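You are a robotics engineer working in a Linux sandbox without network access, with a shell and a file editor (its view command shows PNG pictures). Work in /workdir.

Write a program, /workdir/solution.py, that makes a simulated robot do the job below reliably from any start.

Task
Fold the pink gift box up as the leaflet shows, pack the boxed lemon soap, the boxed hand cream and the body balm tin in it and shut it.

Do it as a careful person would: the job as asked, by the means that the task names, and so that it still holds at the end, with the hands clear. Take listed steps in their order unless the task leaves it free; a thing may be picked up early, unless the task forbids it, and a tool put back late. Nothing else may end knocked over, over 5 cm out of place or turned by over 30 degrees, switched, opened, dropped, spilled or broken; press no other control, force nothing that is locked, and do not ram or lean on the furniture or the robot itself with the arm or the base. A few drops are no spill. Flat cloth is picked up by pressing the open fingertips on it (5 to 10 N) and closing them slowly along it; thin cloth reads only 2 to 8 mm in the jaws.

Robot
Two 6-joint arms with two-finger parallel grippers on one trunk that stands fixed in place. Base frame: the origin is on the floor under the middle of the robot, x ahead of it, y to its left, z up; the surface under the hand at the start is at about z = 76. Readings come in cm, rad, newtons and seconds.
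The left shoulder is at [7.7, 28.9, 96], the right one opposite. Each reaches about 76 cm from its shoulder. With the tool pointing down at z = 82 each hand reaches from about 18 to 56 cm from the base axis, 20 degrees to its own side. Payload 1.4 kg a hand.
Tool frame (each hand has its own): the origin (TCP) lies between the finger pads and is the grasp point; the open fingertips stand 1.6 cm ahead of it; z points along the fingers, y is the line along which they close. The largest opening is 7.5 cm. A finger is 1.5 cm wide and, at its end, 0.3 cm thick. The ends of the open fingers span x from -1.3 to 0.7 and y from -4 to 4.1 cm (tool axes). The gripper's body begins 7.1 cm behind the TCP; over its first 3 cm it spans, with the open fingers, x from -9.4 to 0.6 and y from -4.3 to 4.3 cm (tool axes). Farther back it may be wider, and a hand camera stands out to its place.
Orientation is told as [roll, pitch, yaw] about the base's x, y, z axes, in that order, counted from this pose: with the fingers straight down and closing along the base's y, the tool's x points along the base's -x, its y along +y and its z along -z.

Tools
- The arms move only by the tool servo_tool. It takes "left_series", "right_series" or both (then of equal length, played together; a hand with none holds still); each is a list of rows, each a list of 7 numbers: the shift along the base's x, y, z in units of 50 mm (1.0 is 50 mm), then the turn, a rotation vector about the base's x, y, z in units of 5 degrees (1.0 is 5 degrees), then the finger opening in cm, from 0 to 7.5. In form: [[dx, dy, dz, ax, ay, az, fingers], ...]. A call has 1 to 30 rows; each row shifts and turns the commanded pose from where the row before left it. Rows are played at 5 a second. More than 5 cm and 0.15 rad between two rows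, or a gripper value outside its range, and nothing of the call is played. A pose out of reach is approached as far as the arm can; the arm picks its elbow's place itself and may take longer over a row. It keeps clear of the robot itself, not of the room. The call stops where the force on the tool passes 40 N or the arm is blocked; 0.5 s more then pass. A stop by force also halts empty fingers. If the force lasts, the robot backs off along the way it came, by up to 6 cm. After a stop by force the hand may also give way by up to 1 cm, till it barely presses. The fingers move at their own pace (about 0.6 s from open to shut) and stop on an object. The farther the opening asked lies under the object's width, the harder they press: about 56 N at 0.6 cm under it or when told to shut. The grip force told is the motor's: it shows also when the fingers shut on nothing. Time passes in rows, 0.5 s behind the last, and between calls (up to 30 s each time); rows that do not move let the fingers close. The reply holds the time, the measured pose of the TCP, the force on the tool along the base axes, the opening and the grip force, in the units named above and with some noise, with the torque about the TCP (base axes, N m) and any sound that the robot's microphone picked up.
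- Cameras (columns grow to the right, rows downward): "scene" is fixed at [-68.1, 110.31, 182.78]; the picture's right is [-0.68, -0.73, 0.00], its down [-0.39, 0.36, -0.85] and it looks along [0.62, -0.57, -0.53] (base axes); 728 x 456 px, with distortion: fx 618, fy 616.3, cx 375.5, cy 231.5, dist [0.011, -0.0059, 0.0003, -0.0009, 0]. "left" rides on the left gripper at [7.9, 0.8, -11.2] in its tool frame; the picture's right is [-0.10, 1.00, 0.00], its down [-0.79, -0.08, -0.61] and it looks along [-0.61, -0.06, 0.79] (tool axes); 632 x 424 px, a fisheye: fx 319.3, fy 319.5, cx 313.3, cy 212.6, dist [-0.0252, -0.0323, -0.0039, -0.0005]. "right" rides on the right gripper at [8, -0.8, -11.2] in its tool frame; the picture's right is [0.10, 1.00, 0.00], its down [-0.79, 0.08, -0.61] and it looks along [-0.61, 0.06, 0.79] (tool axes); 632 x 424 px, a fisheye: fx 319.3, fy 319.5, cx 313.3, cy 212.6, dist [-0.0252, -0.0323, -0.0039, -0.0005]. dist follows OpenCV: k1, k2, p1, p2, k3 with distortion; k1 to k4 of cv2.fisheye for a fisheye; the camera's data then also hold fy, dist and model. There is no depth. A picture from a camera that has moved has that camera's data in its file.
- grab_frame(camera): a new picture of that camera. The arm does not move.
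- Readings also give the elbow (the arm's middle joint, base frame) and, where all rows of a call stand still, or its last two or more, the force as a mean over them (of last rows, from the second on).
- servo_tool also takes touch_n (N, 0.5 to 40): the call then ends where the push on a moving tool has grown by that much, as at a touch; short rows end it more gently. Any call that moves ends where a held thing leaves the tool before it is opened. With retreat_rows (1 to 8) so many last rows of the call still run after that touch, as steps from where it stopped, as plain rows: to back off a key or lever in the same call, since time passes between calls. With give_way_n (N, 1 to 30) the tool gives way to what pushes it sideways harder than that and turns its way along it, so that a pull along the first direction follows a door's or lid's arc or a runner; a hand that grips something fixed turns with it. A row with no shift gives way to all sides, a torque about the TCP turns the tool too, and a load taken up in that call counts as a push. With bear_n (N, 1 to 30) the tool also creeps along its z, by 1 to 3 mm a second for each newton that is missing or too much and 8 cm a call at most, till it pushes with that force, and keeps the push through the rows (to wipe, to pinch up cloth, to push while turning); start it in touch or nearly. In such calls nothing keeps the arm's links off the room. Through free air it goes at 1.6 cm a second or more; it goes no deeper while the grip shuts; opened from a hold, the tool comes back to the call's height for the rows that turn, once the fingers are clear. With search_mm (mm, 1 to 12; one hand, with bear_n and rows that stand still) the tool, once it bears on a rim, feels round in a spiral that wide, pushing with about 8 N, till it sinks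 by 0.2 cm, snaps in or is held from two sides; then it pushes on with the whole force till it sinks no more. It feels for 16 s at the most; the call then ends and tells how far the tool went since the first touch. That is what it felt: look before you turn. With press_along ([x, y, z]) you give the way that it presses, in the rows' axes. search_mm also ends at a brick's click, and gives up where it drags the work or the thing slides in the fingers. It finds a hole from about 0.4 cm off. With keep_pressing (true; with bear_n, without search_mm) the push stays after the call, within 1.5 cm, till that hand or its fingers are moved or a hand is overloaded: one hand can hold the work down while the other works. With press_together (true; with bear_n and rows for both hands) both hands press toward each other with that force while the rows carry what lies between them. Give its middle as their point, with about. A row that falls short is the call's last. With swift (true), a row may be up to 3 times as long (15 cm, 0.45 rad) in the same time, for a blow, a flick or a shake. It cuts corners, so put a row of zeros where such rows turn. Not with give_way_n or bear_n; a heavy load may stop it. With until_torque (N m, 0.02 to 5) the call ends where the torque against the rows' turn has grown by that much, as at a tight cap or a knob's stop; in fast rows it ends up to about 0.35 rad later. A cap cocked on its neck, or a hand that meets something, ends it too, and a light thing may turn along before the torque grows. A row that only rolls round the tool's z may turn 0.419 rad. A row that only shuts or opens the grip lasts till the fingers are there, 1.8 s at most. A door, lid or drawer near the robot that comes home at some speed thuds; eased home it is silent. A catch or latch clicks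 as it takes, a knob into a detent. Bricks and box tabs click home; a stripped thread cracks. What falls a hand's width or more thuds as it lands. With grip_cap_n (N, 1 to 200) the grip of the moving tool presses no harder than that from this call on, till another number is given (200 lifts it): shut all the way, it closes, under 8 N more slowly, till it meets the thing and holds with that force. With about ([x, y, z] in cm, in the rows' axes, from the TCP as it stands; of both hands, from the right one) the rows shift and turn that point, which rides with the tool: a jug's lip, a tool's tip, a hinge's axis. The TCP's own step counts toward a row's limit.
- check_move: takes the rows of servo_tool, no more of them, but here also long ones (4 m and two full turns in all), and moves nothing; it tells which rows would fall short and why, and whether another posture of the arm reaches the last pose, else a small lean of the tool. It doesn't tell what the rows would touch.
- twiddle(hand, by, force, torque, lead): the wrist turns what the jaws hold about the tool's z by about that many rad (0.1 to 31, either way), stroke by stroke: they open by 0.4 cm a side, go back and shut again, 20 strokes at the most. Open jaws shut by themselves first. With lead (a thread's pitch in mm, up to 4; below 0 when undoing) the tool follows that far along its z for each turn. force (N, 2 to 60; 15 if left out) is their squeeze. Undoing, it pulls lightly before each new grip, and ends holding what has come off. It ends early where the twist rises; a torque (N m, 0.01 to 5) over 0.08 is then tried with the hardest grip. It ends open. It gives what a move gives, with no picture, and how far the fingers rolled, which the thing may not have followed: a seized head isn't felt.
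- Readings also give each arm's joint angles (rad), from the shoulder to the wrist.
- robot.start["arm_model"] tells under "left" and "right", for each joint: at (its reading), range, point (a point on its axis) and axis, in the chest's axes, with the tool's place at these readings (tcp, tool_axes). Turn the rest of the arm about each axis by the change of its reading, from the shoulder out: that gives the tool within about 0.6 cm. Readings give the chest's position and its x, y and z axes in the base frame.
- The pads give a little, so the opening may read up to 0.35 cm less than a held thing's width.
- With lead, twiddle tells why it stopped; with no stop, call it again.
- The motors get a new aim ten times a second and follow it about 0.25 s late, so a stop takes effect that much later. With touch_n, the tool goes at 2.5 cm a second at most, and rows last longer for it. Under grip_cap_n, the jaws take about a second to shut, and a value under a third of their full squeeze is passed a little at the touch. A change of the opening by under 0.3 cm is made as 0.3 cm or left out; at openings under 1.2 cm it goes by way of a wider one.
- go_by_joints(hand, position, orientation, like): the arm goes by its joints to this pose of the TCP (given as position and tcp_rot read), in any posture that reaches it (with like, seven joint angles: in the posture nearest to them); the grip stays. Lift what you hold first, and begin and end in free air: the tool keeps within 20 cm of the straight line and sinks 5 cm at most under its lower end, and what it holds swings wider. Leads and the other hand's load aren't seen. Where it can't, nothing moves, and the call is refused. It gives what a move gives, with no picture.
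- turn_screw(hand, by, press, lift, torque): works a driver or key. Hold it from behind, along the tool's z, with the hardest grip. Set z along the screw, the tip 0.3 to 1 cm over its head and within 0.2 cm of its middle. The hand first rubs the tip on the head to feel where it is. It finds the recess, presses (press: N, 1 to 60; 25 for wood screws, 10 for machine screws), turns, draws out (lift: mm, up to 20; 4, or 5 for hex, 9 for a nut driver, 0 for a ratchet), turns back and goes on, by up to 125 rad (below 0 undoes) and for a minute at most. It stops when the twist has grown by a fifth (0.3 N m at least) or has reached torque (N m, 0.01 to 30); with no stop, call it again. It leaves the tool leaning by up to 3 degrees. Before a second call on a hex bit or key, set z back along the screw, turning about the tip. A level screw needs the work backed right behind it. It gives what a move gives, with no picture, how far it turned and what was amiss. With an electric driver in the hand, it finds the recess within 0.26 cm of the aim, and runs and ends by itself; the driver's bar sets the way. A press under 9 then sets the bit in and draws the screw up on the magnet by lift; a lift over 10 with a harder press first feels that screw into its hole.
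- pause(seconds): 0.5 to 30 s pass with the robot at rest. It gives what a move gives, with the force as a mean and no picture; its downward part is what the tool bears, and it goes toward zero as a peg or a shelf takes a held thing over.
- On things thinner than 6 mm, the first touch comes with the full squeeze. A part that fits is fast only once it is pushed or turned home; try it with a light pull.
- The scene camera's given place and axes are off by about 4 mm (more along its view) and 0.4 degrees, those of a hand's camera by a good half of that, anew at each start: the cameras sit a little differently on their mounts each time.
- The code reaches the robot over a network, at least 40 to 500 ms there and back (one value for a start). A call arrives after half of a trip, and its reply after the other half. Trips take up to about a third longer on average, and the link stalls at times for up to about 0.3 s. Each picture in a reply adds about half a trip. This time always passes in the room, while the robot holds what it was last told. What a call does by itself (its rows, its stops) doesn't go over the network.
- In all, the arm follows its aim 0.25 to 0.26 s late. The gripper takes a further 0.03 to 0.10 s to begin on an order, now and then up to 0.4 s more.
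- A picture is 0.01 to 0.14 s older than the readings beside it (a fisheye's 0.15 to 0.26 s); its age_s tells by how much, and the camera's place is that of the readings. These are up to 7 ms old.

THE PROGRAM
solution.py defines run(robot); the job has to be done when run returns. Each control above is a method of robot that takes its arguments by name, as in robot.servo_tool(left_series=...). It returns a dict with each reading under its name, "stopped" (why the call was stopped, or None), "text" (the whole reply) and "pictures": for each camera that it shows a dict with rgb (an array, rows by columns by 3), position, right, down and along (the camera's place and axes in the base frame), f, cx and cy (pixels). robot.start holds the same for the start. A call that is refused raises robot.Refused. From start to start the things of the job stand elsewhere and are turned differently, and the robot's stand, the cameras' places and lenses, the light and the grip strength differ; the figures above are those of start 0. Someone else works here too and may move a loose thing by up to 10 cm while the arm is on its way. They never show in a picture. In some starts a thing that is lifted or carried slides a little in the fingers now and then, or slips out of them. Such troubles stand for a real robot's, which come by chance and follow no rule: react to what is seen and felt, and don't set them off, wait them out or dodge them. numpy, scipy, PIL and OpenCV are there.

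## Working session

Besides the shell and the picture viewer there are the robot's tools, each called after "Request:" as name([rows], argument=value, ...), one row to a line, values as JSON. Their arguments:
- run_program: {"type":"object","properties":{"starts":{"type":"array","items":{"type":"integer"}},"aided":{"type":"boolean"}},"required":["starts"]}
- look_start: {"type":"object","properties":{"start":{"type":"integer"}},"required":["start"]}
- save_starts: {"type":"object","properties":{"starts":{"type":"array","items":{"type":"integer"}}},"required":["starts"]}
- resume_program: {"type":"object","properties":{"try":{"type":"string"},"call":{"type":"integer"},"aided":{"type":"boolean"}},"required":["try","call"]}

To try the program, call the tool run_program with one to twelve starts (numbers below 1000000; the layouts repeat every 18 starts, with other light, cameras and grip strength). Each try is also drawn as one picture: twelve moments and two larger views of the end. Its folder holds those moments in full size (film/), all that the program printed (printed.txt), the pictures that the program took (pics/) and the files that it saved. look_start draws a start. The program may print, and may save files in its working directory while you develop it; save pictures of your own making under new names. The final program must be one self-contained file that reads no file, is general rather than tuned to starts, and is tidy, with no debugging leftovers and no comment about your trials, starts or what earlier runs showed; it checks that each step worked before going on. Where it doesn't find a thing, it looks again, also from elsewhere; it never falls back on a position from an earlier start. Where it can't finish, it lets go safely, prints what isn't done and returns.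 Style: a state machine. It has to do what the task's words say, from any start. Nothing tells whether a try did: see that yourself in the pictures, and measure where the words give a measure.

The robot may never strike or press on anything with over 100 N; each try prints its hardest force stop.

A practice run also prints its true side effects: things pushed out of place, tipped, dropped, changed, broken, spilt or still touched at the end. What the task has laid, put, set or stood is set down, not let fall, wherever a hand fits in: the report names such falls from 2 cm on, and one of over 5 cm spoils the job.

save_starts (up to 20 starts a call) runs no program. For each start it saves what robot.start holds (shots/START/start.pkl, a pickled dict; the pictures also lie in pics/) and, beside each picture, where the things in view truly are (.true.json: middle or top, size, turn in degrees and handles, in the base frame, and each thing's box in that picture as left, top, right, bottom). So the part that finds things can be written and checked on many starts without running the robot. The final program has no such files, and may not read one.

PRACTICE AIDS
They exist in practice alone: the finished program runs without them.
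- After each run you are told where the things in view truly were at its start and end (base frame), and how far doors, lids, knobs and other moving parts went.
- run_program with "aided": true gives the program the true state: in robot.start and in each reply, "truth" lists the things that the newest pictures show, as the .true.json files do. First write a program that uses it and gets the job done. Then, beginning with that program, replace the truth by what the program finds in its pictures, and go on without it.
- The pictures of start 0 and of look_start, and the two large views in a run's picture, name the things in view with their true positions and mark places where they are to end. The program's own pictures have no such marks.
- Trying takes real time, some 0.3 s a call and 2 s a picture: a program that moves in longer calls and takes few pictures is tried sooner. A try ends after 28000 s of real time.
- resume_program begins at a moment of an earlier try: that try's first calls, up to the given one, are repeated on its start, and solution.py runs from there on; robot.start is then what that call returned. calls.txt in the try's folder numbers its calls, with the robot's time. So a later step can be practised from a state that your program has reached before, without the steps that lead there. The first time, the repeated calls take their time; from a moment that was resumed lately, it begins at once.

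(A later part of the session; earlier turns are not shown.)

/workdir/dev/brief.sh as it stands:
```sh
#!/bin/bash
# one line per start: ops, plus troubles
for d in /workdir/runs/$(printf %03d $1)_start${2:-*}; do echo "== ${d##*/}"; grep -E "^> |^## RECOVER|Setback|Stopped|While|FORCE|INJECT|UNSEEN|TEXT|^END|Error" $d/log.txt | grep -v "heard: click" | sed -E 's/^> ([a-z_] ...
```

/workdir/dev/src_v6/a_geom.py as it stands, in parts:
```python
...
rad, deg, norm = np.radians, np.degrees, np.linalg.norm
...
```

Request:
run_program(starts=[90,100,105,107], aided=true)

```text
start 90: the program ran to its end; ended at 1691 s after 811 calls; force stops 0; side effects: none; picture: runs/107_start90/film.png
truly, at the start (base frame, cm): pink gift box middle [43.7, -10.3, 76.1], turned 151.0 degrees; boxed lemon soap middle [68.1, -18.4, 78.3], turned 91.0 degrees; pink gift box inside top [43.7, -10.4, 76.3], turned 151.0 degrees; boxed hand cream middle [68.4, -4.4, 78.3], turned 91.0 degrees; body balm tin middle [68.7, 8.0, 78.2], turned 89.0 degrees; pink gift box lid middle [33.0, -29.4, 76.1], turned to -0.0 degrees (shut 90.0, open 0.0); pink gift box back wall middle [38.2, -20.0, 76.1], turned to -0.0 degrees (shut 90.0, open 0.0); pink gift box right front ear middle [39.1, 5.3, 76.1], turned to -0.0 degrees (shut 90.0, open 0.0); pink gift box left lid wing middle [42.1, -34.9, 76.1], turned to 0.0 degrees (shut 90.0, open 0.0); pink gift box right lid wing middle [23.5, -24.4, 76.1], turned to 0.0 degrees (shut 90.0, open 0.0); pink gift box left back ear middle [48.4, -25.7, 76.1], turned to 0.0 degrees (shut 90.0, open 0.0); pink gift box right back ear middle [28.1, -14.2, 76.1], turned to 0.0 degrees (shut 90.0, open 0.0); pink gift box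 right side middle [33.5, -4.5, 76.1], turned to 0.0 degrees (shut 90.0, open 0.0); pink gift box lid flap middle [27.9, -38.3, 76.1], turned to 0.0 degrees (shut 90.0, open 0.0); pink gift box front wall middle [49.3, -0.5, 76.1], turned to -0.0 degrees (shut 90.0, open 0.0); pink gift box wall top middle [50.7, 2.0, 76.1], turned to -0.0 degrees (shut 90.0, open 0.0)
truly, at the end (base frame, cm): pink gift box middle [32.8, -1.7, 76.1], turned 175.0 degrees; boxed lemon soap middle [68.5, -18.4, 78.3], turned 89.0 degrees; pink gift box inside top [32.8, -1.9, 76.3], turned 175.0 degrees; boxed hand cream middle [39.7, -23.3, 77.3], turned 89.0 degrees; body balm tin middle [68.7, 8.1, 78.2], turned 89.0 degrees; pink gift box lid flap middle [30.4, -27.7, 90.8], turned to 52.5 degrees (shut 90.0, open 0.0); pink gift box lid middle [31.0, -21.1, 83.9], turned to -0.7 degrees (shut 90.0, open 0.0); pink gift box left lid wing middle [39.8, -21.0, 85.7], turned to 90.2 degrees (shut 90.0, open 0.0); pink gift box right front ear middle [27.4, 7.1, 78.7], turned to 89.6 degrees (shut 90.0, open 0.0); pink gift box wall top middle [33.6, 6.6, 81.3], turned to 80.3 degrees (shut 90.0, open 0.0); pink gift box right lid wing middle [22.5, -19.4, 85.7], turned to 90.2 degrees (shut 90.0, open 0.0); pink gift box front wall middle [33.6, 6.9, 78.7], turned to 89.5 degrees (shut 90.0, open 0.0); pink gift box inner wall middle [33.5, 6.2, 78.9], turned to 98.8 degrees (shut 90.0, open 0.0); pink gift box left front ear middle [39.8, 6.0, 78.8], turned to 89.6 degrees (shut 90.0, open 0.0); pink gift box right side middle [23.7, -0.9, 78.7], turned to 90.9 degrees (shut 90.0, open 0.0); pink gift box back wall middle [31.8, -12.4, 77.7], turned to 36.3 degrees (shut 90.0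, open 0.0)
truly, parts that move: pink gift box lid turns from 90 (shut) to 0 (open) degrees: -0 at the start, -1.7 to 12.4 on the way, -0.7 at the end; pink gift box back wall turns from 90 (shut) to 0 (open) degrees: -0 at the start, -2 to 40.6 on the way, 36.3 at the end; pink gift box right front ear turns from 90 (shut) to 0 (open) degrees: -0 at the start, -29.1 to 151.6 on the way, 89.6 at the end; pink gift box left lid wing turns from 90 (shut) to 0 (open) degrees: 0 at the start, -0.2 to 155.4 on the way, 90.2 at the end; pink gift box right lid wing turns from 90 (shut) to 0 (open) degrees: 0 at the start, 0 to 154 on the way, 90.2 at the end; pink gift box left back ear turns from 90 (shut) to 0 (open) degrees: 0 at the start, -10.4 to 150.2 on the way, 86.8 at the end; pink gift box right back ear turns from 90 (shut) to 0 (open) degrees: 0 at the start, -29 to 150.1 on the way, 88 at the end; pink gift box right side turns from 90 (shut) to 0 (open) degrees: 0 at the start, 0 to 147.2 on the way, 90.9 at the end

start 100: the program ran to its end; ended at 1330 s after 662 calls; force stops 1, the hardest at 40 N; side effects: none; picture: runs/107_start100/film.png
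truly, at the start (base frame, cm): pink gift box middle [37.6, 6.0, 76.1], turned 151.0 degrees; boxed lemon soap middle [62.5, 15.8, 78.3], turned -86.0 degrees; pink gift box inside top [37.5, 5.9, 76.3], turned 151.0 degrees; boxed hand cream middle [62.9, 1.8, 78.3], turned -86.0 degrees; body balm tin middle [63.2, -10.7, 78.2], turned -88.0 degrees; pink gift box lid middle [26.9, -13.1, 76.1], turned to -0.0 degrees (shut 90.0, open 0.0); pink gift box back wall middle [32.1, -3.8, 76.1], turned to -0.0 degrees (shut 90.0, open 0.0); pink gift box left lid wing middle [36.0, -18.6, 76.1], turned to 0.0 degrees (shut 90.0, open 0.0); pink gift box left back ear middle [42.3, -9.5, 76.1], turned to 0.0 degrees (shut 90.0, open 0.0); pink gift box right side middle [27.3, 11.7, 76.1], turned to 0.0 degrees (shut 90.0, open 0.0); pink gift box right lid wing middle [17.4, -8.2, 76.1], turned to 0.0 degrees (shut 90.0, open 0.0); pink gift box lid flap middle [21.9, -22.1, 76.1], turned to 0.0 degrees (shut 90.0, open 0.0); pink gift box right back ear middle [21.9, 2.0, 76.1], turned to 0.0 degrees (shut 90.0, open 0.0); pink gift box right front ear middle [32.8, 21.5, 76.1], turned to -0.0 degrees (shut 90.0, open 0.0); pink gift box left side middle [47.8, 0.3, 76.1], turned to -0.0 degrees (shut 90.0, open 0.0); pink gift box front wall middle [43.0, 15.8, 76.1], turned to -0.0 degrees (shut 90.0, open 0.0)
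truly, at the end (base frame, cm): pink gift box middle [32.8, -6.2, 76.1], turned -177.0 degrees; pink gift box wall top middle [32.5, 2.1, 81.3], turned to 82.3 degrees (shut 90.0, open 0.0); pink gift box right front ear middle [26.2, 1.8, 78.7], turned to 89.6 degrees (shut 90.0, open 0.0); pink gift box front wall middle [32.4, 2.5, 78.7], turned to 89.5 degrees (shut 90.0, open 0.0); pink gift box inner wall middle [32.5, 1.7, 78.8], turned to 96.9 degrees (shut 90.0, open 0.0); pink gift box back wall middle [33.2, -14.9, 78.7], turned to 89.7 degrees (shut 90.0, open 0.0); pink gift box right back ear middle [26.9, -14.8, 78.7], turned to 89.6 degrees (shut 90.0, open 0.0); pink gift box right side middle [23.7, -6.6, 78.7], turned to 89.5 degrees (shut 90.0, open 0.0); pink gift box right lid wing middle [24.2, -6.9, 78.9], turned to 90.7 degrees (shut 90.0, open 0.0); pink gift box lid middle [32.9, -6.7, 80.9], turned to 92.5 degrees (shut 90.0, open 0.0); pink gift box left side middle [42.0, -5.8, 78.7], turned to 89.5 degrees (shut 90.0, open 0.0); gift box leaflet middle [43.0, 52.0, 89.3], turned -83.0 degrees
truly, parts that move: pink gift box lid turns from 90 (shut) to 0 (open) degrees: -0 at the start, -3.1 to 92.5 on the way, 92.5 at the end; pink gift box back wall turns from 90 (shut) to 0 (open) degrees: -0 at the start, -2.1 to 90.5 on the way, 89.7 at the end; pink gift box left lid wing turns from 90 (shut) to 0 (open) degrees: 0 at the start, -0.1 to 154.9 on the way, 90.9 at the end; pink gift box left back ear turns from 90 (shut) to 0 (open) degrees: 0 at the start, -14.1 to 149.7 on the way, 89.6 at the end; pink gift box right side turns from 90 (shut) to 0 (open) degrees: 0 at the start, 0 to 143.5 on the way, 89.5 at the end; pink gift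 box right lid wing turns from 90 (shut) to 0 (open) degrees: 0 at the start, 0 to 153.7 on the way, 90.7 at the end; pink gift box lid flap turns from 90 (shut) to 0 (open) degrees: 0 at the start, -21.5 to 116 on the way, 87.6 at the end; pink gift box right back ear turns from 90 (shut) to 0 (open) degrees: 0 at the start, -20.1 to 150.1 on the way, 89.6 at the end

start 105: the program ran to its end; ended at 1019 s after 541 calls; force stops 0; side effects: none; picture: runs/107_start105/film.png
truly, at the start (base frame, cm): pink gift box middle [35.4, 8.5, 76.1], turned 168.0 degrees; boxed lemon soap middle [57.7, 16.4, 78.3], turned -92.0 degrees; pink gift box inside top [35.3, 8.4, 76.3], turned 168.0 degrees; boxed hand cream middle [56.7, 2.4, 78.3], turned -92.0 degrees; body balm tin middle [55.9, -10.1, 78.2], turned -94.0 degrees; pink gift box right front ear middle [26.2, 21.9, 76.1], turned to -0.0 degrees (shut 90.0, open 0.0); pink gift box wall top middle [38.2, 22.3, 76.1], turned to -0.0 degrees (shut 90.0, open 0.0); pink gift box front wall middle [37.7, 19.5, 76.1], turned to -0.0 degrees (shut 90.0, open 0.0); pink gift box inner wall middle [38.8, 25.1, 76.1], turned to -0.0 degrees (shut 90.0, open 0.0); pink gift box right lid wing middle [20.4, -11.1, 76.1], turned to 0.0 degrees (shut 90.0, open 0.0); pink gift box lid middle [30.9, -12.9, 76.1], turned to 0.0 degrees (shut 90.0, open 0.0); pink gift box back wall middle [33.1, -2.5, 76.1], turned to -0.0 degrees (shut 90.0, open 0.0); pink gift box right back ear middle [21.7, 0.0, 76.1], turned to 0.0 degrees (shut 90.0, open 0.0); pink gift box right side middle [23.9, 10.9, 76.1], turned to 0.0 degrees (shut 90.0, open 0.0); pink gift box lid flap middle [28.9, -23.0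, 76.1], turned to 0.0 degrees (shut 90.0, open 0.0); pink gift box left lid wing middle [41.3, -15.4, 76.1], turned to 0.0 degrees (shut 90.0, open 0.0)
truly, at the end (base frame, cm): pink gift box middle [34.0, -4.2, 76.1], turned 178.0 degrees; pink gift box right front ear middle [28.1, 4.3, 78.7], turned to 89.6 degrees (shut 90.0, open 0.0); pink gift box wall top middle [34.3, 4.1, 81.3], turned to 82.7 degrees (shut 90.0, open 0.0); pink gift box front wall middle [34.3, 4.5, 78.7], turned to 89.5 degrees (shut 90.0, open 0.0); pink gift box inner wall middle [34.3, 3.7, 78.8], turned to 96.4 degrees (shut 90.0, open 0.0); pink gift box lid flap middle [34.3, 3.4, 79.0], turned to 89.6 degrees (shut 90.0, open 0.0); pink gift box right lid wing middle [25.3, -4.1, 79.2], turned to 88.7 degrees (shut 90.0, open 0.0); pink gift box right side middle [24.9, -3.9, 78.7], turned to 89.3 degrees (shut 90.0, open 0.0); pink gift box back wall middle [33.8, -12.9, 78.7], turned to 89.9 degrees (shut 90.0, open 0.0); pink gift box lid middle [34.0, -4.7, 81.2], turned to 90.6 degrees (shut 90.0, open 0.0); pink gift box right back ear middle [27.4, -12.3, 78.7], turned to 89.6 degrees (shut 90.0, open 0.0); pink gift box left lid wing middle [42.8, -4.7, 79.2], turned to 89.2 degrees (shut 90.0, open 0.0); pink gift box left side middle [43.2, -4.5, 78.7], turned to 89.3 degrees (shut 90.0, open 0.0); gift box leaflet middle [40.6, 54.0, 89.3], turned -97.0 degrees; gift board middle [56.8, 3.9, 76.5], turned -94.0 degrees
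truly, parts that move: pink gift box right front ear turns from 90 (shut) to 0 (open) degrees: -0 at the start, -26.2 to 150.8 on the way, 89.6 at the end; pink gift box wall top turns from 90 (shut) to 0 (open) degrees: -0 at the start, -0.7 to 84.5 on the way, 82.7 at the end; pink gift box front wall turns from 90 (shut) to 0 (open) degrees: -0 at the start, -0.2 to 90.6 on the way, 89.5 at the end; pink gift box inner wall turns from 90 (shut) to 0 (open) degrees: -0 at the start, -0 to 126.5 on the way, 96.4 at the end; pink gift box right lid wing turns from 90 (shut) to 0 (open) degrees: 0 at the start, 0 to 153.5 on the way, 88.7 at the end; pink gift box lid turns from 90 (shut) to 0 (open) degrees: 0 at the start, -1.8 to 90.6 on the way, 90.6 at the end; pink gift box back wall turns from 90 (shut) to 0 (open) degrees: -0 at the start, -1.9 to 90.5 on the way, 89.9 at the end; pink gift box right back ear turns from 90 (shut) to 0 (open) degrees: 0 at the start, -26.1 to 148.9 on the way, 89.6 at the end

start 107: the program ran to its end; ended at 1237 s after 667 calls; force stops 0; side effects: none; picture: runs/107_start107/film.png
truly, at the start (base frame, cm): pink gift box middle [38.4, -7.7, 76.1], turned -173.0 degrees; boxed lemon soap middle [59.6, -1.6, 78.3], turned -79.0 degrees; pink gift box inside top [38.4, -7.8, 76.3], turned -173.0 degrees; boxed hand cream middle [61.8, -15.4, 78.3], turned -79.0 degrees; body balm tin middle [63.9, -27.7, 78.2], turned -81.0 degrees; pink gift box right lid wing middle [30.4, -31.0, 76.1], turned to 0.0 degrees (shut 90.0, open 0.0); pink gift box right back ear middle [28.1, -20.1, 76.1], turned to 0.0 degrees (shut 90.0, open 0.0); pink gift box lid middle [40.9, -29.4, 76.1], turned to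 0.0 degrees (shut 90.0, open 0.0); pink gift box back wall middle [39.7, -18.8, 76.1], turned to -0.0 degrees (shut 90.0, open 0.0); pink gift box right front ear middle [25.5, 2.2, 76.1], turned to -0.0 degrees (shut 90.0, open 0.0); pink gift box wall top middle [36.7, 6.4, 76.1], turned to -0.0 degrees (shut 90.0, open 0.0); pink gift box inner wall middle [36.4, 9.2, 76.1], turned to -0.0 degrees (shut 90.0, open 0.0); pink gift box front wall middle [37.1, 3.5, 76.1], turned to -0.0 degrees (shut 90.0, open 0.0); pink gift box lid flap middle [42.1, -39.6, 76.1], turned to 0.0 degrees (shut 90.0, open 0.0); pink gift box right side middle [26.7, -9.0, 76.1], turned to 0.0 degrees (shut 90.0, open 0.0); pink gift box left lid wing middle [51.6, -28.5, 76.1], turned to 0.0 degrees (shut 90.0, open 0.0)
truly, at the end (base frame, cm): pink gift box wall top middle [32.5, 3.7, 81.3], turned to 80.6 degrees (shut 90.0, open 0.0); pink gift box right front ear middle [26.3, 3.1, 78.7], turned to 89.6 degrees (shut 90.0, open 0.0); pink gift box front wall middle [32.4, 4.0, 78.7], turned to 89.5 degrees (shut 90.0, open 0.0); pink gift box inner wall middle [32.5, 3.3, 78.8], turned to 98.5 degrees (shut 90.0, open 0.0); pink gift box lid flap middle [32.5, 2.9, 78.7], turned to 85.9 degrees (shut 90.0, open 0.0); pink gift box back wall middle [34.0, -13.4, 78.7], turned to 87.6 degrees (shut 90.0, open 0.0); pink gift box lid middle [33.3, -5.3, 81.0], turned to 93.8 degrees (shut 90.0, open 0.0); pink gift box right side middle [24.1, -5.4, 78.7], turned to 89.5 degrees (shut 90.0, open 0.0); pink gift box right lid wing middle [24.5, -5.8, 79.0], turned to 88.3 degrees (shut 90.0, open 0.0); gift box leaflet middle [47.4, 42.1, 89.3], turned -96.0 degrees; pink gift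 box left lid wing middle [41.9, -4.3, 79.0], turned to 89.1 degrees (shut 90.0, open 0.0); pink gift box left side middle [42.3, -3.8, 78.7], turned to 89.5 degrees (shut 90.0, open 0.0); gift board middle [61.6, -13.9, 76.5], turned -81.0 degrees
truly, parts that move: pink gift box right lid wing turns from 90 (shut) to 0 (open) degrees: 0 at the start, 0 to 152.7 on the way, 88.3 at the end; pink gift box right back ear turns from 90 (shut) to 0 (open) degrees: 0 at the start, -21.7 to 150.8 on the way, 89.5 at the end; pink gift box lid turns from 90 (shut) to 0 (open) degrees: 0 at the start, -3.1 to 93.8 on the way, 93.8 at the end; pink gift box back wall turns from 90 (shut) to 0 (open) degrees: -0 at the start, -1.9 to 90.5 on the way, 87.6 at the end; pink gift box right front ear turns from 90 (shut) to 0 (open) degrees: -0 at the start, -21.7 to 150.1 on the way, 89.6 at the end; pink gift box wall top turns from 90 (shut) to 0 (open) degrees: -0 at the start, -0.5 to 82.7 on the way, 80.6 at the end; pink gift box inner wall turns from 90 (shut) to 0 (open) degrees: -0 at the start, -0 to 128.2 on the way, 98.5 at the end; pink gift box front wall turns from 90 (shut) to 0 (open) degrees: -0 at the start, -0.1 to 90.6 on the way, 89.5 at the end
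```

```bash
cd /workdir/dev; ./brief.sh 107 | grep -v UNSEEN | cut -c1-220; sed -n '/## PACK/,$p' ../runs/107_start90/log.txt | grep -v "look@" | cut -c1-170 | head -70
```

```text
== 107_start100
drag@16 drag@24 lo_farS@32 lo_farS@49 liftS@64 creaseS@86 
     INJECT 95 right [ 3.3 -0.4  1.8]
carry@98 
     TEXT 100 resync right [-3.1  0.5 -1.5] 2.2
lo_nearS@112 liftS@131 creaseS@153 carry@165 ear@180 ear@198 
     INJECT 207 right [2.3 1.8 2.4]
ear@213 
     TEXT 214 resync right [-2.1 -1.7 -2.2] 2.2
ear@231 loF@244 carry@268 prefoldF@282 
     TEXT 287 stopped in row 7 (right hand): the force on the tool passed its limit at 40 [4.0, 0.0] [1. 1.]
   Setback: stopped in row 7 (right hand): the force on the tool passed its limit at 40 N (the readings are from after the stop); the commanded pose is now the measured one.
   ## RECOVER @287 t566 fw10 wt1 iw1? Fs83 Ffe86 Fbe87 Ns85 Nfe87 Nbe87 Nw1 [ 33.3 -10.3   0. ] [4.0, 0.0]
prefoldF@297 rollF@319 clickF@342 level@353 
     INJECT 366 left [ 2.  -1.3  6.9]
carry@369 
     TEXT 369 resync left [-1.8  1.3 -6. ] 2.2
raise_lid@382 hold@382 
     INJECT 393 left [ 1.6 -2.3  3. ]
hold@399 wing@404 
     TEXT 406 right hand out of reach, approached as far as the arm can: row 8 (row 8: the arm would meet the robot's body; short by 1.1 cm and 0.052 rad)
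   Setback: an arm fell short of its place.
   ## RECOVER @406 t801 fw90 wt85 iw95 bw38 f1 Fs89 Ffe90 Fbe87? Ns90 Nfe90 Nbe87 Nw1 [ 34.   -2.1 -36. ] [0.22, 7.48]
     TEXT 413 resync left [-1.4  2.3 -3.3] 2.2
hold@421 wing@431 wing@446 
     INJECT 453 right [-0.1 -0.1 -0.3]
wing@459 
     INJECT 467 left [0.8 0.2 0.2]
hold@474 flap@480 
     INJECT 486 left [ 2.  -2.3  2. ]
     TEXT 496 resync left [-2.8  2.3 -2.3] 2.2
pack@498 pack@518 slide_free@536 pack@553 shut_lid@571 lid_stays_shut@605 carry@609 shut_lid@623 lid_stays_shut@656 
     TEXT 657 resync right [0.  0.1 1.2] 1.1
   END DONE calls 662 sim 1330 real 1269 fw90 wt82 iw97 bw90 l92 f88 Fs90? Ffe90 Fbe90 Fw91? Ns90 Nfe90 Nbe90 Nw91
== 107_start105
drag@16 drag@25 lo_farS@34 
     INJECT 46 right [2.5 0.9 4.9]
lo_farS@51 
     TEXT 51 resync right [-2.1 -0.6 -4.3] 2.2
     INJECT 63 right [2.7 0.8 4.8]
liftS@68 
     TEXT 68 resync right [-2.8 -1.1 -4.9] 2.2
creaseS@90 
     INJECT 100 right [3.7 0.3 2.4]
carry@103 
     TEXT 105 resync right [-3.6 -0.  -2.6] 2.2
lo_nearS@117 liftS@136 creaseS@158 carry@170 ear@184 ear@201 ear@214 ear@233 
     INJECT 241 left [ 4.6 -4.8  4.3]
loF@247 
     TEXT 248 resync left [-4.8  4.7 -3.7] 2.2
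carry@272 prefoldF@286 rollF@308 clickF@331 level@344 
     INJECT 354 left [ 1.9 -1.1  6.8]
carry@364 
     TEXT 364 resync left [-1.8  1.1 -6.5] 2.2
raise_lid@376 hold@376 hold@390 wing@394 wing@408 hold@422 flap@428 
     INJECT 434 left [ 2.  -2.8  2. ]
     TEXT 444 resync left [-1.8  2.6 -2.3] 2.2
pack@447 pack@467 pack@486 shut_lid@503 lid_stays_shut@535 
   END DONE calls 541 sim 1019 real 975 fw90 wt83 iw96 bw90 l91 f90 Fs89? Ffe90 Fbe90? Fw89? Ns89 Nfe90 Nbe90 Nw89
== 107_start107
drag@16 lo_farS@24 
     INJECT 37 right [2.5 1.1 4.3]
lo_farS@40 
     TEXT 40 resync right [-2.2 -0.9 -3.3] 2.2
     INJECT 51 right [4.  1.3 5.2]
liftS@54 
     TEXT 54 resync right [-4.1 -1.7 -5.2] 2.2
creaseS@76 carry@87 creaseS@101 
     INJECT 115 right [4.8 0.9 3.7]
lo_nearS@118 
     TEXT 120 resync right [-5.  -0.5 -4.6] 2.2
liftS@139 creaseS@160 
     INJECT 170 right [4.7 3.9 4.9]
carry@173 
     TEXT 174 resync right [-4.8 -3.8 -4. ] 2.2
ear@188 ear@205 
     INJECT 215 right [1.8 1.8 2.7]
ear@221 
     TEXT 222 resync right [-1.6 -1.7 -2.9] 2.2
carry@242 ear@257 ear@274 carry@293 loF@308 carry@332 prefoldF@346 rollF@368 clickF@391 level@408 
     INJECT 416 left [ 2.  -1.   6.8]
carry@426 
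     TEXT 426 resync left [-1.8  1.  -6.1] 2.2
raise_lid@440 hold@440 hold@455 wing@459 wing@475 hold@490 flap@496 pack@516 pack@534 slide_free@561 pack@586 carry@603 shut_lid@617 lid_stays_shut@650 
   Setback: the lid is not seen.
   ## RECOVER @654 t1201 fw90 wt81 iw98 bw88? l94 f86 Fs90 Ffe90 Fbe90? Fw89 Ns90 Nfe90 Nbe90? Nw88 [33.2 -4.6  5. ] [0.0, 7.04]
lid_stays_shut@663 
   END DONE calls 667 sim 1236 real 1177 fw90 wt81 iw98 bw88 l94 f86 Fs90? Ffe90 Fbe90? Fw89? Ns90 Nfe90 Nbe90 Nw88
== 107_start90
drag@16 lo_farS@24 drag@41 lo_farS@49 
     INJECT 60 right [2.2 0.5 4.2]
     INJECT 63 right [2.2 0.4 4. ]
liftS@66 
     TEXT 66 resync right [-4.2 -0.8 -7.6] 2.2
creaseS@87 carry@98 lo_nearS@114 liftS@133 creaseS@154 creaseS@165 
     INJECT 174 right [5.1 3.3 5.1]
carry@177 
     TEXT 178 resync right [-5.2 -3.4 -4.8] 2.2
ear@191 ear@208 
     INJECT 217 right [2.3 1.6 2.8]
ear@225 
     TEXT 226 resync right [-2.2 -1.6 -3.1] 2.2
     INJECT 238 left [ 4.5 -4.6  4.1]
ear@244 carry@257 
     TEXT 259 resync left [-4.4  4.5 -3.4] 2.2
loF@271 prefoldF@294 rollF@316 clickF@339 level@352 
     INJECT 362 left [ 2.1 -1.3  6.9]
     INJECT 370 left [ 2.3 -1.5  8.2]
     TEXT 372 left hand out of reach, approached as far as the arm can: row 5 (row 5: joint 4 at its end (1 is at the shoulder); short by 1.9 cm and 0.017 rad)
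   Setback: an arm fell short of its place.
   ## RECOVER @372 t704 fw90 wt81 iw98 Fs89 Ffe90 Fbe87 Ns89 Nfe90 Nbe88? Nw1? [ 31.6 -11.3   0. ] [0.0, 0.0]
carry@378 raise_lid@391 hold@391 
hold@407 wing@411 
     INJECT 420 right [0.2 0.1 0.6]
wing@426 
     TEXT 440 resync right [-0.3 -0.3 -1.1] 1.1
hold@440 flap@445 draw_nearer@461 pack@475 pack@494 
   Setback: the hand cream is not in the fingers.
   ## RECOVER @497 t973 fw90 wt80 iw99? bw36 f52 Fs89 Ffe90? Fbe87 Fw90 Ns91? Nfe90 Nbe88 Nw90 [32.8 -1.7 -5. ] [4.0, 0.0]
   Setback: the hand cream is not seen.
   ## RECOVER @540 t1064 fw90 wt80 iw99 bw36? f52 Fs89 Ffe90 Fbe87? Fw90 Ns91 Nfe90 Nbe88 Nw90? [32.8 -1.7 -5. ] [0.0, 0.0]
   Setback: the hand cream is not seen.
   ## RECOVER @588 t1176 fw90 wt80 iw99 bw36? f52 Fs89 Ffe90 Fbe87? Fw90 Ns91 Nfe90 Nbe88 Nw90? [32.8 -1.7 -5. ] [0.0, 0.0]
   Setback: the hand cream is not seen.
   ## RECOVER @624 t1258 fw90 wt80 iw99 bw36? f52 Fs89 Ffe90 Fbe87? Fw90 Ns91 Nfe90 Nbe88 Nw90? [32.8 -1.7 -5. ] [0.0, 0.0]
   Setback: the hand cream is not seen.
   ## RECOVER @660 t1340 fw90 wt80 iw99 bw36? f52 Fs89 Ffe90 Fbe87? Fw90 Ns91 Nfe90 Nbe88 Nw90? [32.8 -1.7 -5. ] [0.0, 0.0]
   Setback: the hand cream is not seen.
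   ## RECOVER @696 t1422 fw90 wt80 iw99 bw36? f52 Fs89 Ffe90 Fbe87? Fw90 Ns91 Nfe90 Nbe88 Nw90? [32.8 -1.7 -5. ] [0.0, 0.0]
   Setback: the hand cream is not seen.
   ## RECOVER @732 t1504 fw90 wt80 iw99 bw36? f52 Fs89 Ffe90 Fbe87? Fw90 Ns91 Nfe90 Nbe88 Nw90? [32.8 -1.7 -5. ] [0.0, 0.0]
   Setback: the hand cream is not seen.
   ## RECOVER @768 t1586 fw90 wt80 iw99 bw36? f52 Fs89 Ffe90 Fbe87? Fw90 Ns91 Nfe90 Nbe88 Nw90? [32.8 -1.7 -5. ] [0.0, 0.0]
   Setback: the hand cream is not seen.
   ## RECOVER @804 t1670 fw90 wt80 iw99 bw36? f52 Fs89 Ffe90 Fbe87? Fw90 Ns91 Nfe90 Nbe88 Nw90? [32.8 -1.7 -5. ] [0.0, 0.0]
   Stopped: packing the hand cream was tried 12 times. Not done: the goods are packed; the lid is shut.
   END PACK calls 811 sim 1691 real 1422 fw90 wt80 iw99 bw36 f52 Fs89? Ffe90 Fbe87? Fw90 Ns91 Nfe90 Nbe88? Nw90
## PACK @461 t906 fw90 wt80 iw99 bw39 f52 Fs89 Ffe90 Fbe87? Fw90? Ns91 Nfe90 Nbe88 Nw90? [32.9 -1.8 -3. ] []
> draw_nearer hand cream [68.7 -4.5 77.   1.5] @461 t906
  = fw90? wt80? iw99? bw39? f52? Fs89? Ffe90? Fbe87? Fw90? Ns91? Nfe90? Nbe88? Nw90? [32.9 -1.8 -3. ]
  good hand cream [61.9 -4.4 76.7 84.9] [61.7, -4.4, 77.3] 85.0 0
  good hand cream [61.5 -4.4 76.2 84.8] [61.7, -4.4, 77.3] 85.0 0
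> pack_good hand cream [61.5 -4.4 76.2  1.5] @475 t938
  = fw90 wt80 iw99 bw39 f52 Fs89 Ffe90? Fbe87 Fw90 Ns91? Nfe90 Nbe88? Nw90 [32.9 -1.8 -3. ]
  good hand cream [ 45.1 -26.2  76.2  87.2] [45.2, -26.5, 77.3] 87.0 0
  good hand cream [ 45.3 -26.3  76.2  87.1] [43.3, -25.4, 77.3] 88.0 0
> pack_good hand cream [ 45.3 -26.3  76.2   1.5] @494 t966
Setback: the hand cream is not in the fingers.
## RECOVER @497 t973 fw90 wt80 iw99? bw36 f52 Fs89 Ffe90? Fbe87 Fw90 Ns91? Nfe90 Nbe88 Nw90 [32.8 -1.7 -5. ] [4.0, 0.0]
## PACK @509 t999 fw90 wt80 iw99 bw36 f52? Fs89 Ffe90 Fbe87 Fw90? Ns91 Nfe90 Nbe88 Nw90? [32.8 -1.7 -5. ] []
  good hand cream None [39.7, -23.3, 77.3] 89.0 0
  good hand cream None [39.7, -23.3, 77.3] 89.0 0
  good hand cream None [39.7, -23.3, 77.3] 89.0 0
  good hand cream None [39.7, -23.3, 77.3] 89.0 0
  good hand cream None [39.7, -23.3, 77.3] 89.0 0
  good hand cream None [39.7, -23.3, 77.3] 89.0 0
  good hand cream None [39.7, -23.3, 77.3] 89.0 0
  good hand cream None [39.7, -23.3, 77.3] 89.0 0
  good hand cream None [39.7, -23.3, 77.3] 89.0 0
  good hand cream None [39.7, -23.3, 77.3] 89.0 0
Setback: the hand cream is not seen.
## RECOVER @540 t1064 fw90 wt80 iw99 bw36? f52 Fs89 Ffe90 Fbe87? Fw90 Ns91 Nfe90 Nbe88 Nw90? [32.8 -1.7 -5. ] [0.0, 0.0]
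## PACK @546 t1082 fw90 wt80 iw99 bw36 f52? Fs89 Ffe90 Fbe87 Fw90? Ns91 Nfe90 Nbe88 Nw90? [32.8 -1.7 -5. ] []
  good hand cream None [39.7, -23.3, 77.3] 89.0 0
  good hand cream [ 38.7 -33.   76.8  81.6] [39.7, -23.3, 77.3] 89.0 0
  good hand cream [ 39.7 -22.8  76.8 -91.7] [39.7, -23.3, 77.3] 89.0 0
  good hand cream None [39.7, -23.3, 77.3] 89.0 0
  good hand cream None [39.7, -23.3, 77.3] 89.0 0
  good hand cream None [39.7, -23.3, 77.3] 89.0 0
  good hand cream None [39.7, -23.3, 77.3] 89.0 0
  good hand cream None [39.7, -23.3, 77.3] 89.0 0
  good hand cream None [39.7, -23.3, 77.3] 89.0 0
  good hand cream None [39.7, -23.3, 77.3] 89.0 0
  good hand cream None [39.7, -23.3, 77.3] 89.0 0
  good hand cream None [39.7, -23.3, 77.3] 89.0 0
  good hand cream None [39.7, -23.3, 77.3] 89.0 0
Setback: the hand cream is not seen.
## RECOVER @588 t1176 fw90 wt80 iw99 bw36? f52 Fs89 Ffe90 Fbe87? Fw90 Ns91 Nfe90 Nbe88 Nw90? [32.8 -1.7 -5. ] [0.0, 0.0]
## PACK @594 t1192 fw90 wt80 iw99 bw36 f52? Fs89 Ffe90 Fbe87 Fw90? Ns91 Nfe90 Nbe88 Nw90? [32.8 -1.7 -5. ] []
  good hand cream None [39.7, -23.3, 77.3] 89.0 0
  good hand cream None [39.7, -23.3, 77.3] 89.0 0
  good hand cream None [39.7, -23.3, 77.3] 89.0 0
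  good hand cream None [39.7, -23.3, 77.3] 89.0 0
  good hand cream None [39.7, -23.3, 77.3] 89.0 0
  good hand cream None [39.7, -23.3, 77.3] 89.0 0
  good hand cream None [39.7, -23.3, 77.3] 89.0 0
  good hand cream None [39.7, -23.3, 77.3] 89.0 0
  good hand cream None [39.7, -23.3, 77.3] 89.0 0
  good hand cream None [39.7, -23.3, 77.3] 89.0 0
Setback: the hand cream is not seen.
## RECOVER @624 t1258 fw90 wt80 iw99 bw36? f52 Fs89 Ffe90 Fbe87? Fw90 Ns91 Nfe90 Nbe88 Nw90? [32.8 -1.7 -5. ] [0.0, 0.0]
## PACK @630 t1275 fw90 wt80 iw99 bw36 f52? Fs89 Ffe90 Fbe87 Fw90? Ns91 Nfe90 Nbe88 Nw90? [32.8 -1.7 -5. ] []
  good hand cream None [39.7, -23.3, 77.3] 89.0 0
  good hand cream None [39.7, -23.3, 77.3] 89.0 0
  good hand cream None [39.7, -23.3, 77.3] 89.0 0
  good hand cream None [39.7, -23.3, 77.3] 89.0 0
  good hand cream None [39.7, -23.3, 77.3] 89.0 0
  good hand cream None [39.7, -23.3, 77.3] 89.0 0
  good hand cream None [39.7, -23.3, 77.3] 89.0 0
  good hand cream None [39.7, -23.3, 77.3] 89.0 0
  good hand cream None [39.7, -23.3, 77.3] 89.0 0
  good hand cream None [39.7, -23.3, 77.3] 89.0 0
Setback: the hand cream is not seen.
## RECOVER @660 t1340 fw90 wt80 iw99 bw36? f52 Fs89 Ffe90 Fbe87? Fw90 Ns91 Nfe90 Nbe88 Nw90? [32.8 -1.7 -5. ] [0.0, 0.0]
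## PACK @666 t1357 fw90 wt80 iw99 bw36 f52? Fs89 Ffe90 Fbe87 Fw90? Ns91 Nfe90 Nbe88 Nw90? [32.8 -1.7 -5. ] []
  good hand cream None [39.7, -23.3, 77.3] 89.0 0
  good hand cream None [39.7, -23.3, 77.3] 89.0 0
```

```bash
cd /workdir; cat src/g_pack.py
```

```text
# ---------------------------------------------------------------- packing

GRASP_HEIGHT, CARRY_HEIGHT = .7, 8.
SPOTS = {CREAM: ((5, 0, 90),), TIN: tuple((-2.8, 3.5, a) for a in range(0, 180, 30)), SOAP: ((-2.5, -3.8, 0), (-3.3, -3.2, 90))}
OTHER_SPOTS = tuple(itertools.product(np.arange(-4.5, 5, 1.5), np.arange(-5, 5, 1.5), (0, 90)))
TABLE_SPOTS = tuple(itertools.product((14, 16, 18), range(-24, 25, 4), range(0, 180, 30)))
FREE_FLOOR = np.array([(-7.6, -8), (7.6, 6.9)])


class Grasp(NamedTuple):
    """How an arm is to take a good (base frame) and where it is to set it down (the box's axes)."""
    arm: Arm
    tip: np.ndarray
    R: np.ndarray
    spot: Goal


def grasp_axes(azimuth, across, along):
    """A hand that closes across some direction, tipped across and along that direction (degrees)."""
    return rz(rad(azimuth)) @ rx(rad(across)) @ ry(rad(along)) @ DOWN


def on_free_floor(box, good, pose):
    """Whether a good lies in the box where neither the wings nor the flap will meet it."""
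    points = box.local(good.outline(pose))
    return (points[:, :2] > FREE_FLOOR[0]).all() and (points[:, :2] < FREE_FLOOR[1]).all() and points[:, 2].max() < 4.4


def at_own_spot(box, good, pose):
    return any(norm(box.local(pose[:3])[:2] - (u, v)) < 2 and (good.round or abs(np.sin(pose[3] - box.state[2] - rad(angle))) < .3)
               for u, v, angle in SPOTS[good])


def distance_from_arms(pose):
    return min(norm(pose[:2] - SHOULDER[h]) for h in HANDS)


def things_around(bot, good):
    card = bot.box.surface(rims=True)
    return np.vstack([balls(card[card[:, 2] > TABLE + .6], .14), TRUNK,
                      *(b for name, b in bot.things.items() if name not in (good.name, 'strip'))])


def find_spot(bot, arm, good, along, things, spots):
    """The roomiest of these spots at which a hand that is tipped so far can set the good down, or None."""
    box, others = bot.box, np.vstack([b for name, b in bot.things.items() if name != good.name] + [TRUNK])
    card, found = box.surface(), []
    for u, v, angle in spots:
        pose = np.r_[box.world(vec(u, v, .3)), box.state[2] + rad(angle)]
        body, at = good.balls(pose)[:, :3], vec(u, v, .3 + GRASP_HEIGHT)
        handy = norm(pose[:2] - SHOULDER[arm.name]) < 48 and cdist(body, card).min() > 3.5
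        if (handy or on_free_floor(box, good, pose)) and cdist(body, others[:, :3]).min() > 2.9:
            for R in (grasp_axes(angle + flip, 0, along) for flip in (0, 180)):
                postures, margins = zip(*(arm.solve(at + rise * UP, R) for rise in (0, 3, 7)))
                if min(margins) > .13:
                    gap = min(arm.gap(q, good.size[1] + 1, things) for q in postures)
                    found.append((min(gap, 1.3) + .1 * min(*margins, .5), Goal(at, R)))
    room, spot = max(found, key=lambda entry: entry[0], default=(0, None))
    return spot if room > .45 else None


def plan_grasp(bot, good, pose, like=None):
    """The most upright way (like an earlier one) to take a good and put it in the box or, from far off, nearer by; or None."""
    arms, least_margin, least_gap = ([like.arm], .05, 0) if like else (bot.arms, .08, .3)
    things, tip, opening = things_around(bot, good), good.placed(GRASP_HEIGHT * UP, pose), min(OPEN, good.size[1] + 2)
    azimuths = range(0, 360, 15 if good.round else 180)
    most = 0 if good.round else deg(np.arctan(1.6 / good.size[1]))
    choices = ([(SPOTS[good], 0)] + [(OTHER_SPOTS, 50)] * int(not on_free_floor(bot.box, good, pose))
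               + [(TABLE_SPOTS, 7)] * int(distance_from_arms(pose) > 51))
    ways = [way for way in itertools.product(range(-24, 25, 3), range(-40, 41, 5), choices) if abs(way[0]) <= most]
    spot_for = functools.lru_cache(None)(lambda arm, along, spots: find_spot(bot, arm, good, along, things, spots))
    for across, along, (spots, _) in sorted(ways, key=lambda way: abs(way[0]) + .3 * abs(way[1]) + way[2][1]):
        found = []
        for arm, azimuth in itertools.product(arms, azimuths):
            R = attitude(pose) @ grasp_axes(azimuth, across, along)
            postures, margins = zip(*(arm.reach(tip + rise * UP, R) for rise in (0, 5)))
            if (min(margins) > least_margin and (not like or norm(rotvec(R @ like.R.T)) < .45)
                    and R[2, 2] < -.68 and abs(R[2, 1]) < rad(most + 10)
                    and (hand_corners(opening)[8:] @ R.T + tip)[:, 2].min() > TABLE + 1.5
                    and min(arm.gap(q, opening, things) for q in postures) > least_gap and spot_for(arm, along, spots)):
                found.append((min(margins), Grasp(arm, tip, R, spot_for(arm, along, spots))))
        if found:
            return max(found, key=lambda entry: entry[0])[1]
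    return None


def in_box_axes(box, tip, R):
    return Goal(box.local(tip), box.axes.T @ R)


def raised(goal, height):
    return goal._replace(at=goal.at + height * UP)


def pack_good(bot, good, pose, grasp):
    """Take a good from where the hand hovers over it, and set it down in the box."""
    arm, width, spot = grasp.arm, good.size[1], grasp.spot
    goal = in_box_axes(bot.box, grasp.tip, grasp.R)

    def check_hold():
        if abs(arm.width - width) > .8:
            raise Setback(f'the {good.name} is not in the fingers')

    del bot.things[good.name]
    arm.follow(raised(goal, 2.5), speed=2, repeats=1)
    arm.follow(goal, speed=1.5, tolerance=.3, repeats=2)
    arm.grip(SHUT, 25, rows=6)
    check_hold()
    arm.load, arm.grasp = (good.outline(pose) - grasp.tip) @ grasp.R, goal
    arm.move(raised(goal, 2.5), speed=1)
    check_hold()
    places = ([raised(goal, 6).at] if is_tipped(pose) else
              [vec(*goal.at[:2] - 3 * unit(way[:2]), max(CARRY_HEIGHT, goal.at[2] + 3)) for way in (goal.at, U + V, V, U - V)])
    arm.move(Goal(max(places, key=lambda at: min(.3, arm.gap(arm.solve(at, goal.R)[0], width, bot.fixtures()))), goal.R), speed=2)
    check_hold()
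    arm.fly(vec(*spot.at[:2], CARRY_HEIGHT), spot.R, floor=CARRY_HEIGHT - 1)
    check_hold()
    before = bot.box.place
    arm.glance()
    if norm(bot.box.place - before) > 1:
        arm.fly(vec(*spot.at[:2], CARRY_HEIGHT), spot.R, floor=CARRY_HEIGHT - 1)
    arm.follow(raised(spot, 6), raised(spot, 3), speed=2, repeats=1)
    arm.follow(spot, speed=1, repeats=1)
    check_hold()
    arm.load = arm.load[:0]
    arm.grip(width + 1, rows=3)
    arm.move(raised(spot, 7), speed=2.5)


def stroke(bot, good, start, end, force=0.):
    """Take the shut fingertips of the hand that has room for it from one place to another (base frame), pressing down."""
    things = things_around(bot, good)
    for lean, yaw, arm in itertools.product(range(10, 56, 5), (90, -90, 0), bot.arms[::1 if start[1] > 0 else -1]):
        away = start[:2] - SHOULDER[arm.name]
        R = rz(np.arctan2(away[1], away[0])) @ hand(yaw, lean)
        postures, margins = zip(*(arm.reach(p, R) for p in (start + 4 * UP, start, end)))
        if min(margins) > .08 and min(arm.gap(q, SHUT, things) for q in postures) > 0:
            start, end = (in_box_axes(bot.box, p, R) for p in (start, end))
            goals = [Goal(at, start.R, -force * UP) for at in np.linspace(start.at, end.at, 4)]
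            bot.other(arm).park()
            arm.fly(*raised(start, 4)[:2], opening=SHUT)
            arm.follow(raised(start, 2.5), start, repeats=2)
            if force:
                arm.move(*goals, speed=.5)
            else:
                arm.follow(*goals[1:], repeats=1)
            arm.move(Goal(end.at + .2 * (start.at - end.at) + UP, end.R), raised(end, 7))
            return arm
    raise Setback(f'no hand gets at the {good.name}')


def draw_nearer(bot, good, pose):
    """Hook a fingertip behind one end of a good and draw that end toward the robot."""
    toward = unit(np.r_[SHOULDER[LEFT if pose[1] > 0 else RIGHT] - pose[:2], 0])
    along = polar(U, V, deg(pose[3]))
    along *= np.sign(along @ toward) * (not good.round)
    behind = unit(-toward + (toward @ along) * along)
    start = pose[:3] + along * (good.size[0] / 2 - 1.2) + behind * (good.size[1] / 2 + 1.5) + UP
    return stroke(bot, good, start, start - behind * (1.5 + .5 * good.size[0]))


def slide_free(bot, good, pose):
    """Press on a good that leans, stands on edge or lies close to something, and draw it to where it can lie free."""
    axes, things, body = attitude(pose), things_around(bot, good), good.balls(pose)[:, :3]
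    middle = pose[:3] + good.size[2] / 2 * UP
    downhill = unit(axes[:, 0 if good is CREAM else 2] * (U + V))
    travels = (5 * downhill, -5 * downhill) if is_tipped(pose) else 2.5 * CIRCLE
    travel = max(travels, key=lambda way: (cdist(body + way, things[:, :3]) - things[:, 3]).min())
    top = middle + (np.array(good.size) / 2 / (np.abs(axes[2]) + 1e-6)).min() * UP
    return stroke(bot, good, top, vec(*(top + travel)[:2], TABLE + good.size[2] + .3 if is_tipped(pose) else top[2]), 5)
```

```bash
cd /workdir/dev; export OMP_NUM_THREADS=1; cat > moved.py <<'EOF'
import glob,re,ast,numpy as np,os
n=0
for f in sorted(glob.glob('/workdir/runs/0[6-9]*/log.txt')+glob.glob('/workdir/runs/1*/log.txt')):
    last={}; touched=set(); packs=0; ev=[]
    for l in open(f):
        m=re.match(r'> (pack_good|draw_nearer|slide_free) (hand cream|body balm tin|lemon soap)',l)
        if m: touched.add(m[2]); packs+=m[1]=='pack_good'
        m=re.match(r'  good (hand cream|body balm tin|lemon soap) (None|\[.*?\]) (\[.*?\]) ',l)
        if m:
            p=np.array(ast.literal_eval(m[3]))
            if m[1] in last and m[1] not in touched and np.linalg.norm(p-last[m[1]])>1: ev.append((m[1],last[m[1]].tolist(),p.tolist()))
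            last[m[1]]=p; touched.discard(m[1])
    n+=packs>=3
    if ev: print(f.split('/')[-2],ev)
print(n)
EOF
python3 moved.py; grep -n "not where it was" -B8 ../runs/066_start21/log.txt | cut -c1-140; sed -n '/^> pack_good hand cream \[61/,/RECOVER/p' ../runs/107_start90/log.txt | cut -c1-150; sed -n 488,500p ../runs/107_start90/calls.txt
```

```text
060_start16 [('lemon soap', [56.6, 7.1, 78.3], [57.7, 7.1, 78.3])]
082_start56 [('hand cream', [31.9, 2.6, 80.8], [30.7, -0.4, 77.6])]
107_start107 [('lemon soap', [59.6, -1.6, 78.3], [58.0, -1.9, 78.3])]
107_start90 [('hand cream', [45.2, -26.5, 77.3], [43.3, -25.4, 77.3])]
40
204-  look@516 l 206/295 s3 e[-0.2 -0.  -0.1] wt72/85
205-  look@519 r 51/116 s2 BAD e[-0.2 -0.  -0.1] wt72/85
206-  look@544 l 195/269 s19 e[-0.1  0.1  0.2] wt72/84
207-  ? l 77/132 sd1.6 55/57
208-  = fw90 wt84 iw95 bw76 l57 f74 Fs89? Ffe90 Fbe88 Fw90 Ns90? Nfe90? Nbe89 Nw88 [32.9 -3.9  4. ]
209-> shut_lid @544 t1114
210-  look@547 l 153/319 s4 BAD e[-0.1  0.1  0.2] wt72/84
211-  look@551 r 57/183 s1 BAD e[-0.1  0.1  0.2] wt72/84 bw77/52
212:Setback: the box is not where it was.
> pack_good hand cream [61.5 -4.4 76.2  1.5] @475 t938
  look@485 r 76/94 s5 e[-0.2 -0.1 -0.1] wt67/80 iw102/99 Nfe82/90
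  = fw90 wt80 iw99 bw39 f52 Fs89 Ffe90? Fbe87 Fw90 Ns91? Nfe90 Nbe88? Nw90 [32.9 -1.8 -3. ]
  look@492 r 64/98 s3 e[-0.1 -0.1 -0.1] wt67/80 iw102/99 Nfe82/90
  good hand cream [ 45.1 -26.2  76.2  87.2] [45.2, -26.5, 77.3] 87.0 0
  look@494 r 62/66 s7 e[-0.1 -0.   0.8] wt66/80 iw102/99 Nfe82/90
  good hand cream [ 45.3 -26.3  76.2  87.1] [43.3, -25.4, 77.3] 88.0 0
> pack_good hand cream [ 45.3 -26.3  76.2   1.5] @494 t966
Setback: the hand cream is not in the fingers.
## RECOVER @497 t973 fw90 wt80 iw99? bw36 f52 Fs89 Ffe90? Fbe87 Fw90 Ns91? Nfe90 Nbe88 Nw90 [32.8 -1.7 -5. ] [4.0, 0.0]
488 957.2 s servo_tool
489 958.5 s servo_tool
490 959.8 s servo_tool
491 961.0 s servo_tool
492 961.2 s grab_frame
493 965.5 s servo_tool
494 965.6 s grab_frame
495 967.0 s servo_tool
496 968.2 s servo_tool
497 972.9 s servo_tool
498 974.0 s servo_tool
499 975.6 s servo_tool
500 976.9 s servo_tool
```

```bash
cd /workdir; cat src/c_world.py | sed -n '/^class Good/,$p'
```

```text
class Good(NamedTuple):
    """A thing to pack: its size, the hues and least saturation of its coloured part, and where that part begins."""
    name: str
    size: tuple
    hues: tuple
    saturation: float
    coloured_from: float = 0.

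    @property
    def round(self):
        return self.size[0] == self.size[1]

    def placed(self, points, pose):
        """Its points for a pose: x, y and z of its foot as if it lay flat, its turn, and then any pitch and roll."""
        half = self.size[2] / 2 * UP
        return (points - half) @ attitude(pose).T + half + pose[:3]

    def outline(self, pose, lowest=0.):
        """Points along its upper and lower rim."""
        rim = CIRCLE if self.round else grid((-1, 0, 1), (-1, 0, 1), [0])
        return self.placed(np.vstack([rim * self.size / 2 + z * UP for z in (lowest, self.size[2])]), pose)

    def balls(self, pose):
        across = (np.linspace(-s / 2 + 1, s / 2 - 1, int(s / 1.2)) for s in self.size[:2])
        points = grid(*across, [self.size[2] - 1])
        return balls(self.placed(points[norm(points[:, :2], axis=1) < (1.8 if self.round else 9)], pose), 1.1)


def attitude(pose):
    return rz(pose[3]) @ ry(pose[4]) @ rx(pose[5]) if is_tipped(pose) else rz(pose[3])


def is_tipped(pose):
    return len(pose) > 4


CREAM = Good('hand cream', (11.5, 3, 2.6), (85, 170), .17)
SOAP = Good('lemon soap', (7.5, 4.8, 2.6), (37, 62), .45)
TIN = Good('body balm tin', (5.2, 5.2, 2.4), (195, 235), .28, 1.4)
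GOODS = (CREAM, TIN, SOAP)
CIRCLE = np.array([polar(U, V, a) for a in range(0, 360, 10)])
COMPASS = CIRCLE[:, :2]
MOST_MISFIT = .37


class Patch(NamedTuple):
    """A patch of colour in a view: how far it reaches in each direction in which its end is seen."""
    view: View
    middle: np.ndarray
    directions: np.ndarray
    reach: np.ndarray


def patches(view, good):
    """The patches of a good's colour, each without and with the paler pixels that a glare may have made."""
    hue, saturation, value = np.moveaxis(cv2.cvtColor(cv2.GaussianBlur(view.rgb, (0, 0), .7), cv2.COLOR_RGB2HSV), 2, 0)
    hued = (hue > good.hues[0]) & (hue < good.hues[1]) & (value > 22)
    plain, pale = hued & (saturation > good.saturation), hued & (value > 120) & (saturation > good.saturation / 5)
    found = []
    for mask in (plain, plain | pale):
        mask = cv2.morphologyEx(mask.astype(np.uint8), cv2.MORPH_OPEN, np.ones((2, 2), np.uint8), anchor=(0, 0))
        labels = cv2.connectedComponents(cv2.morphologyEx(mask, cv2.MORPH_CLOSE, np.ones((7, 7), np.uint8)))[1]
        for label in np.flatnonzero(np.bincount(labels[plain & (labels > 0)]) >= 45):
            pixels = np.argwhere(labels == label)[:, ::-1]
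            along = pixels @ COMPASS.T
            seen = read(view.clear, pixels[along.argmax(0)] + 2 * COMPASS, 0) > 0
            found.append(Patch(view, pixels.mean(0), COMPASS[seen], along.max(0)[seen] + .5))
    return [patch for patch in found if len(patch.reach) >= 16]


def misfits(pose, good, seen):
    """How far (cm) a good at some pose reaches beyond these patches, in each of their directions."""
    points = good.outline(pose, good.coloured_from)
    return np.concatenate([((p.view.project(points) @ p.directions.T).max(0) - p.reach)
                           * norm(pose[:3] - p.view.position) / p.view.picture['f'] for p in seen])


def best_fit(good, seen, starts, height, pull):
    """The pose that fills the patches best, with its foot within some heights, and its misfit."""
    limits = np.outer((-1, 1), (np.inf,) * 4 + (1.7,) * (len(starts[0]) - 4))
    limits[:, 2] = height
    fits = [least_squares(lambda pose: np.r_[misfits(pose, good, seen), pull * (pose[2] - start[2])], start,
                          bounds=limits, loss='soft_l1', f_scale=.3, max_nfev=20) for start in starts]
    pose = min(fits, key=lambda fit: fit.cost).x
    return pose, np.sqrt(np.mean(misfits(pose, good, seen) ** 2))


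def fit_good(good, seen, start, height):
    """Fit a good that lies flat, with its foot at about some height."""
    starts = [vec(*start[:2], height, a) for a in rad([0] if good.round else [0, 60, 120])]
    return best_fit(good, seen, starts, (height - .8, height + .5), 2)


def fit_fallen(good, seen, start):
    """Fit a good that may lie anyhow; if it is about level, the pose is that of a flat one."""
    on_table = fit_good(good, seen, start, TABLE + .3)
    if on_table[1] < MOST_MISFIT:
        return on_table
    angles = rad(grid((0, 60, 120), (-35, 0, 35, 85), (0, 70)))
    pose, misfit = best_fit(good, seen, [vec(*start[:2], TABLE + 1.5, *a) for a in angles], (TABLE - .4, TABLE + 6), 0)
    if good is CREAM:
        pose[5] = wrap(4 * pose[5]) / 4
    level = abs(pose[4]) < .15 and abs(pose[5]) < (1 if good is CREAM else .2)
    return (pose[:4] if level else pose), misfit


def find_good(good, views, around, radius, height=None):
    """The pose of a good near some place, or None; unless the height at which it lies is known, that takes two views."""
    def spot(patch):
        return patch.view.floor_point(patch.middle, (height or TABLE + 1) + .8 * good.size[2])

    def fit(seen, start):
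        return fit_good(good, seen, start, height) if height else fit_fallen(good, seen, start)

    seen = [patch for view in views for patch in patches(view, good) if norm(spot(patch)[:2] - around[:2]) < radius]
    fits = [(*fit([patch], spot(patch)), patch) for patch in seen]
    fits = [(pose, misfit, patch) for pose, misfit, patch in fits if misfit < MOST_MISFIT]
    if not fits:
        return None
    best = min(fits, key=lambda fit: fit[1] + .01 * norm(fit[0][:2] - around[:2]) + .005 * norm(fit[0][:3] - fit[2].view.position))[0]
    same = {patch.view: patch for pose, _, patch in sorted(fits, key=lambda fit: -fit[1])
            if norm(pose[:2] - best[:2]) < (3 if height else 5) and patch.view.locate}
    if len(same) > 1:
        return fit(list(same.values()), best)[0]
    return best if height else None
```

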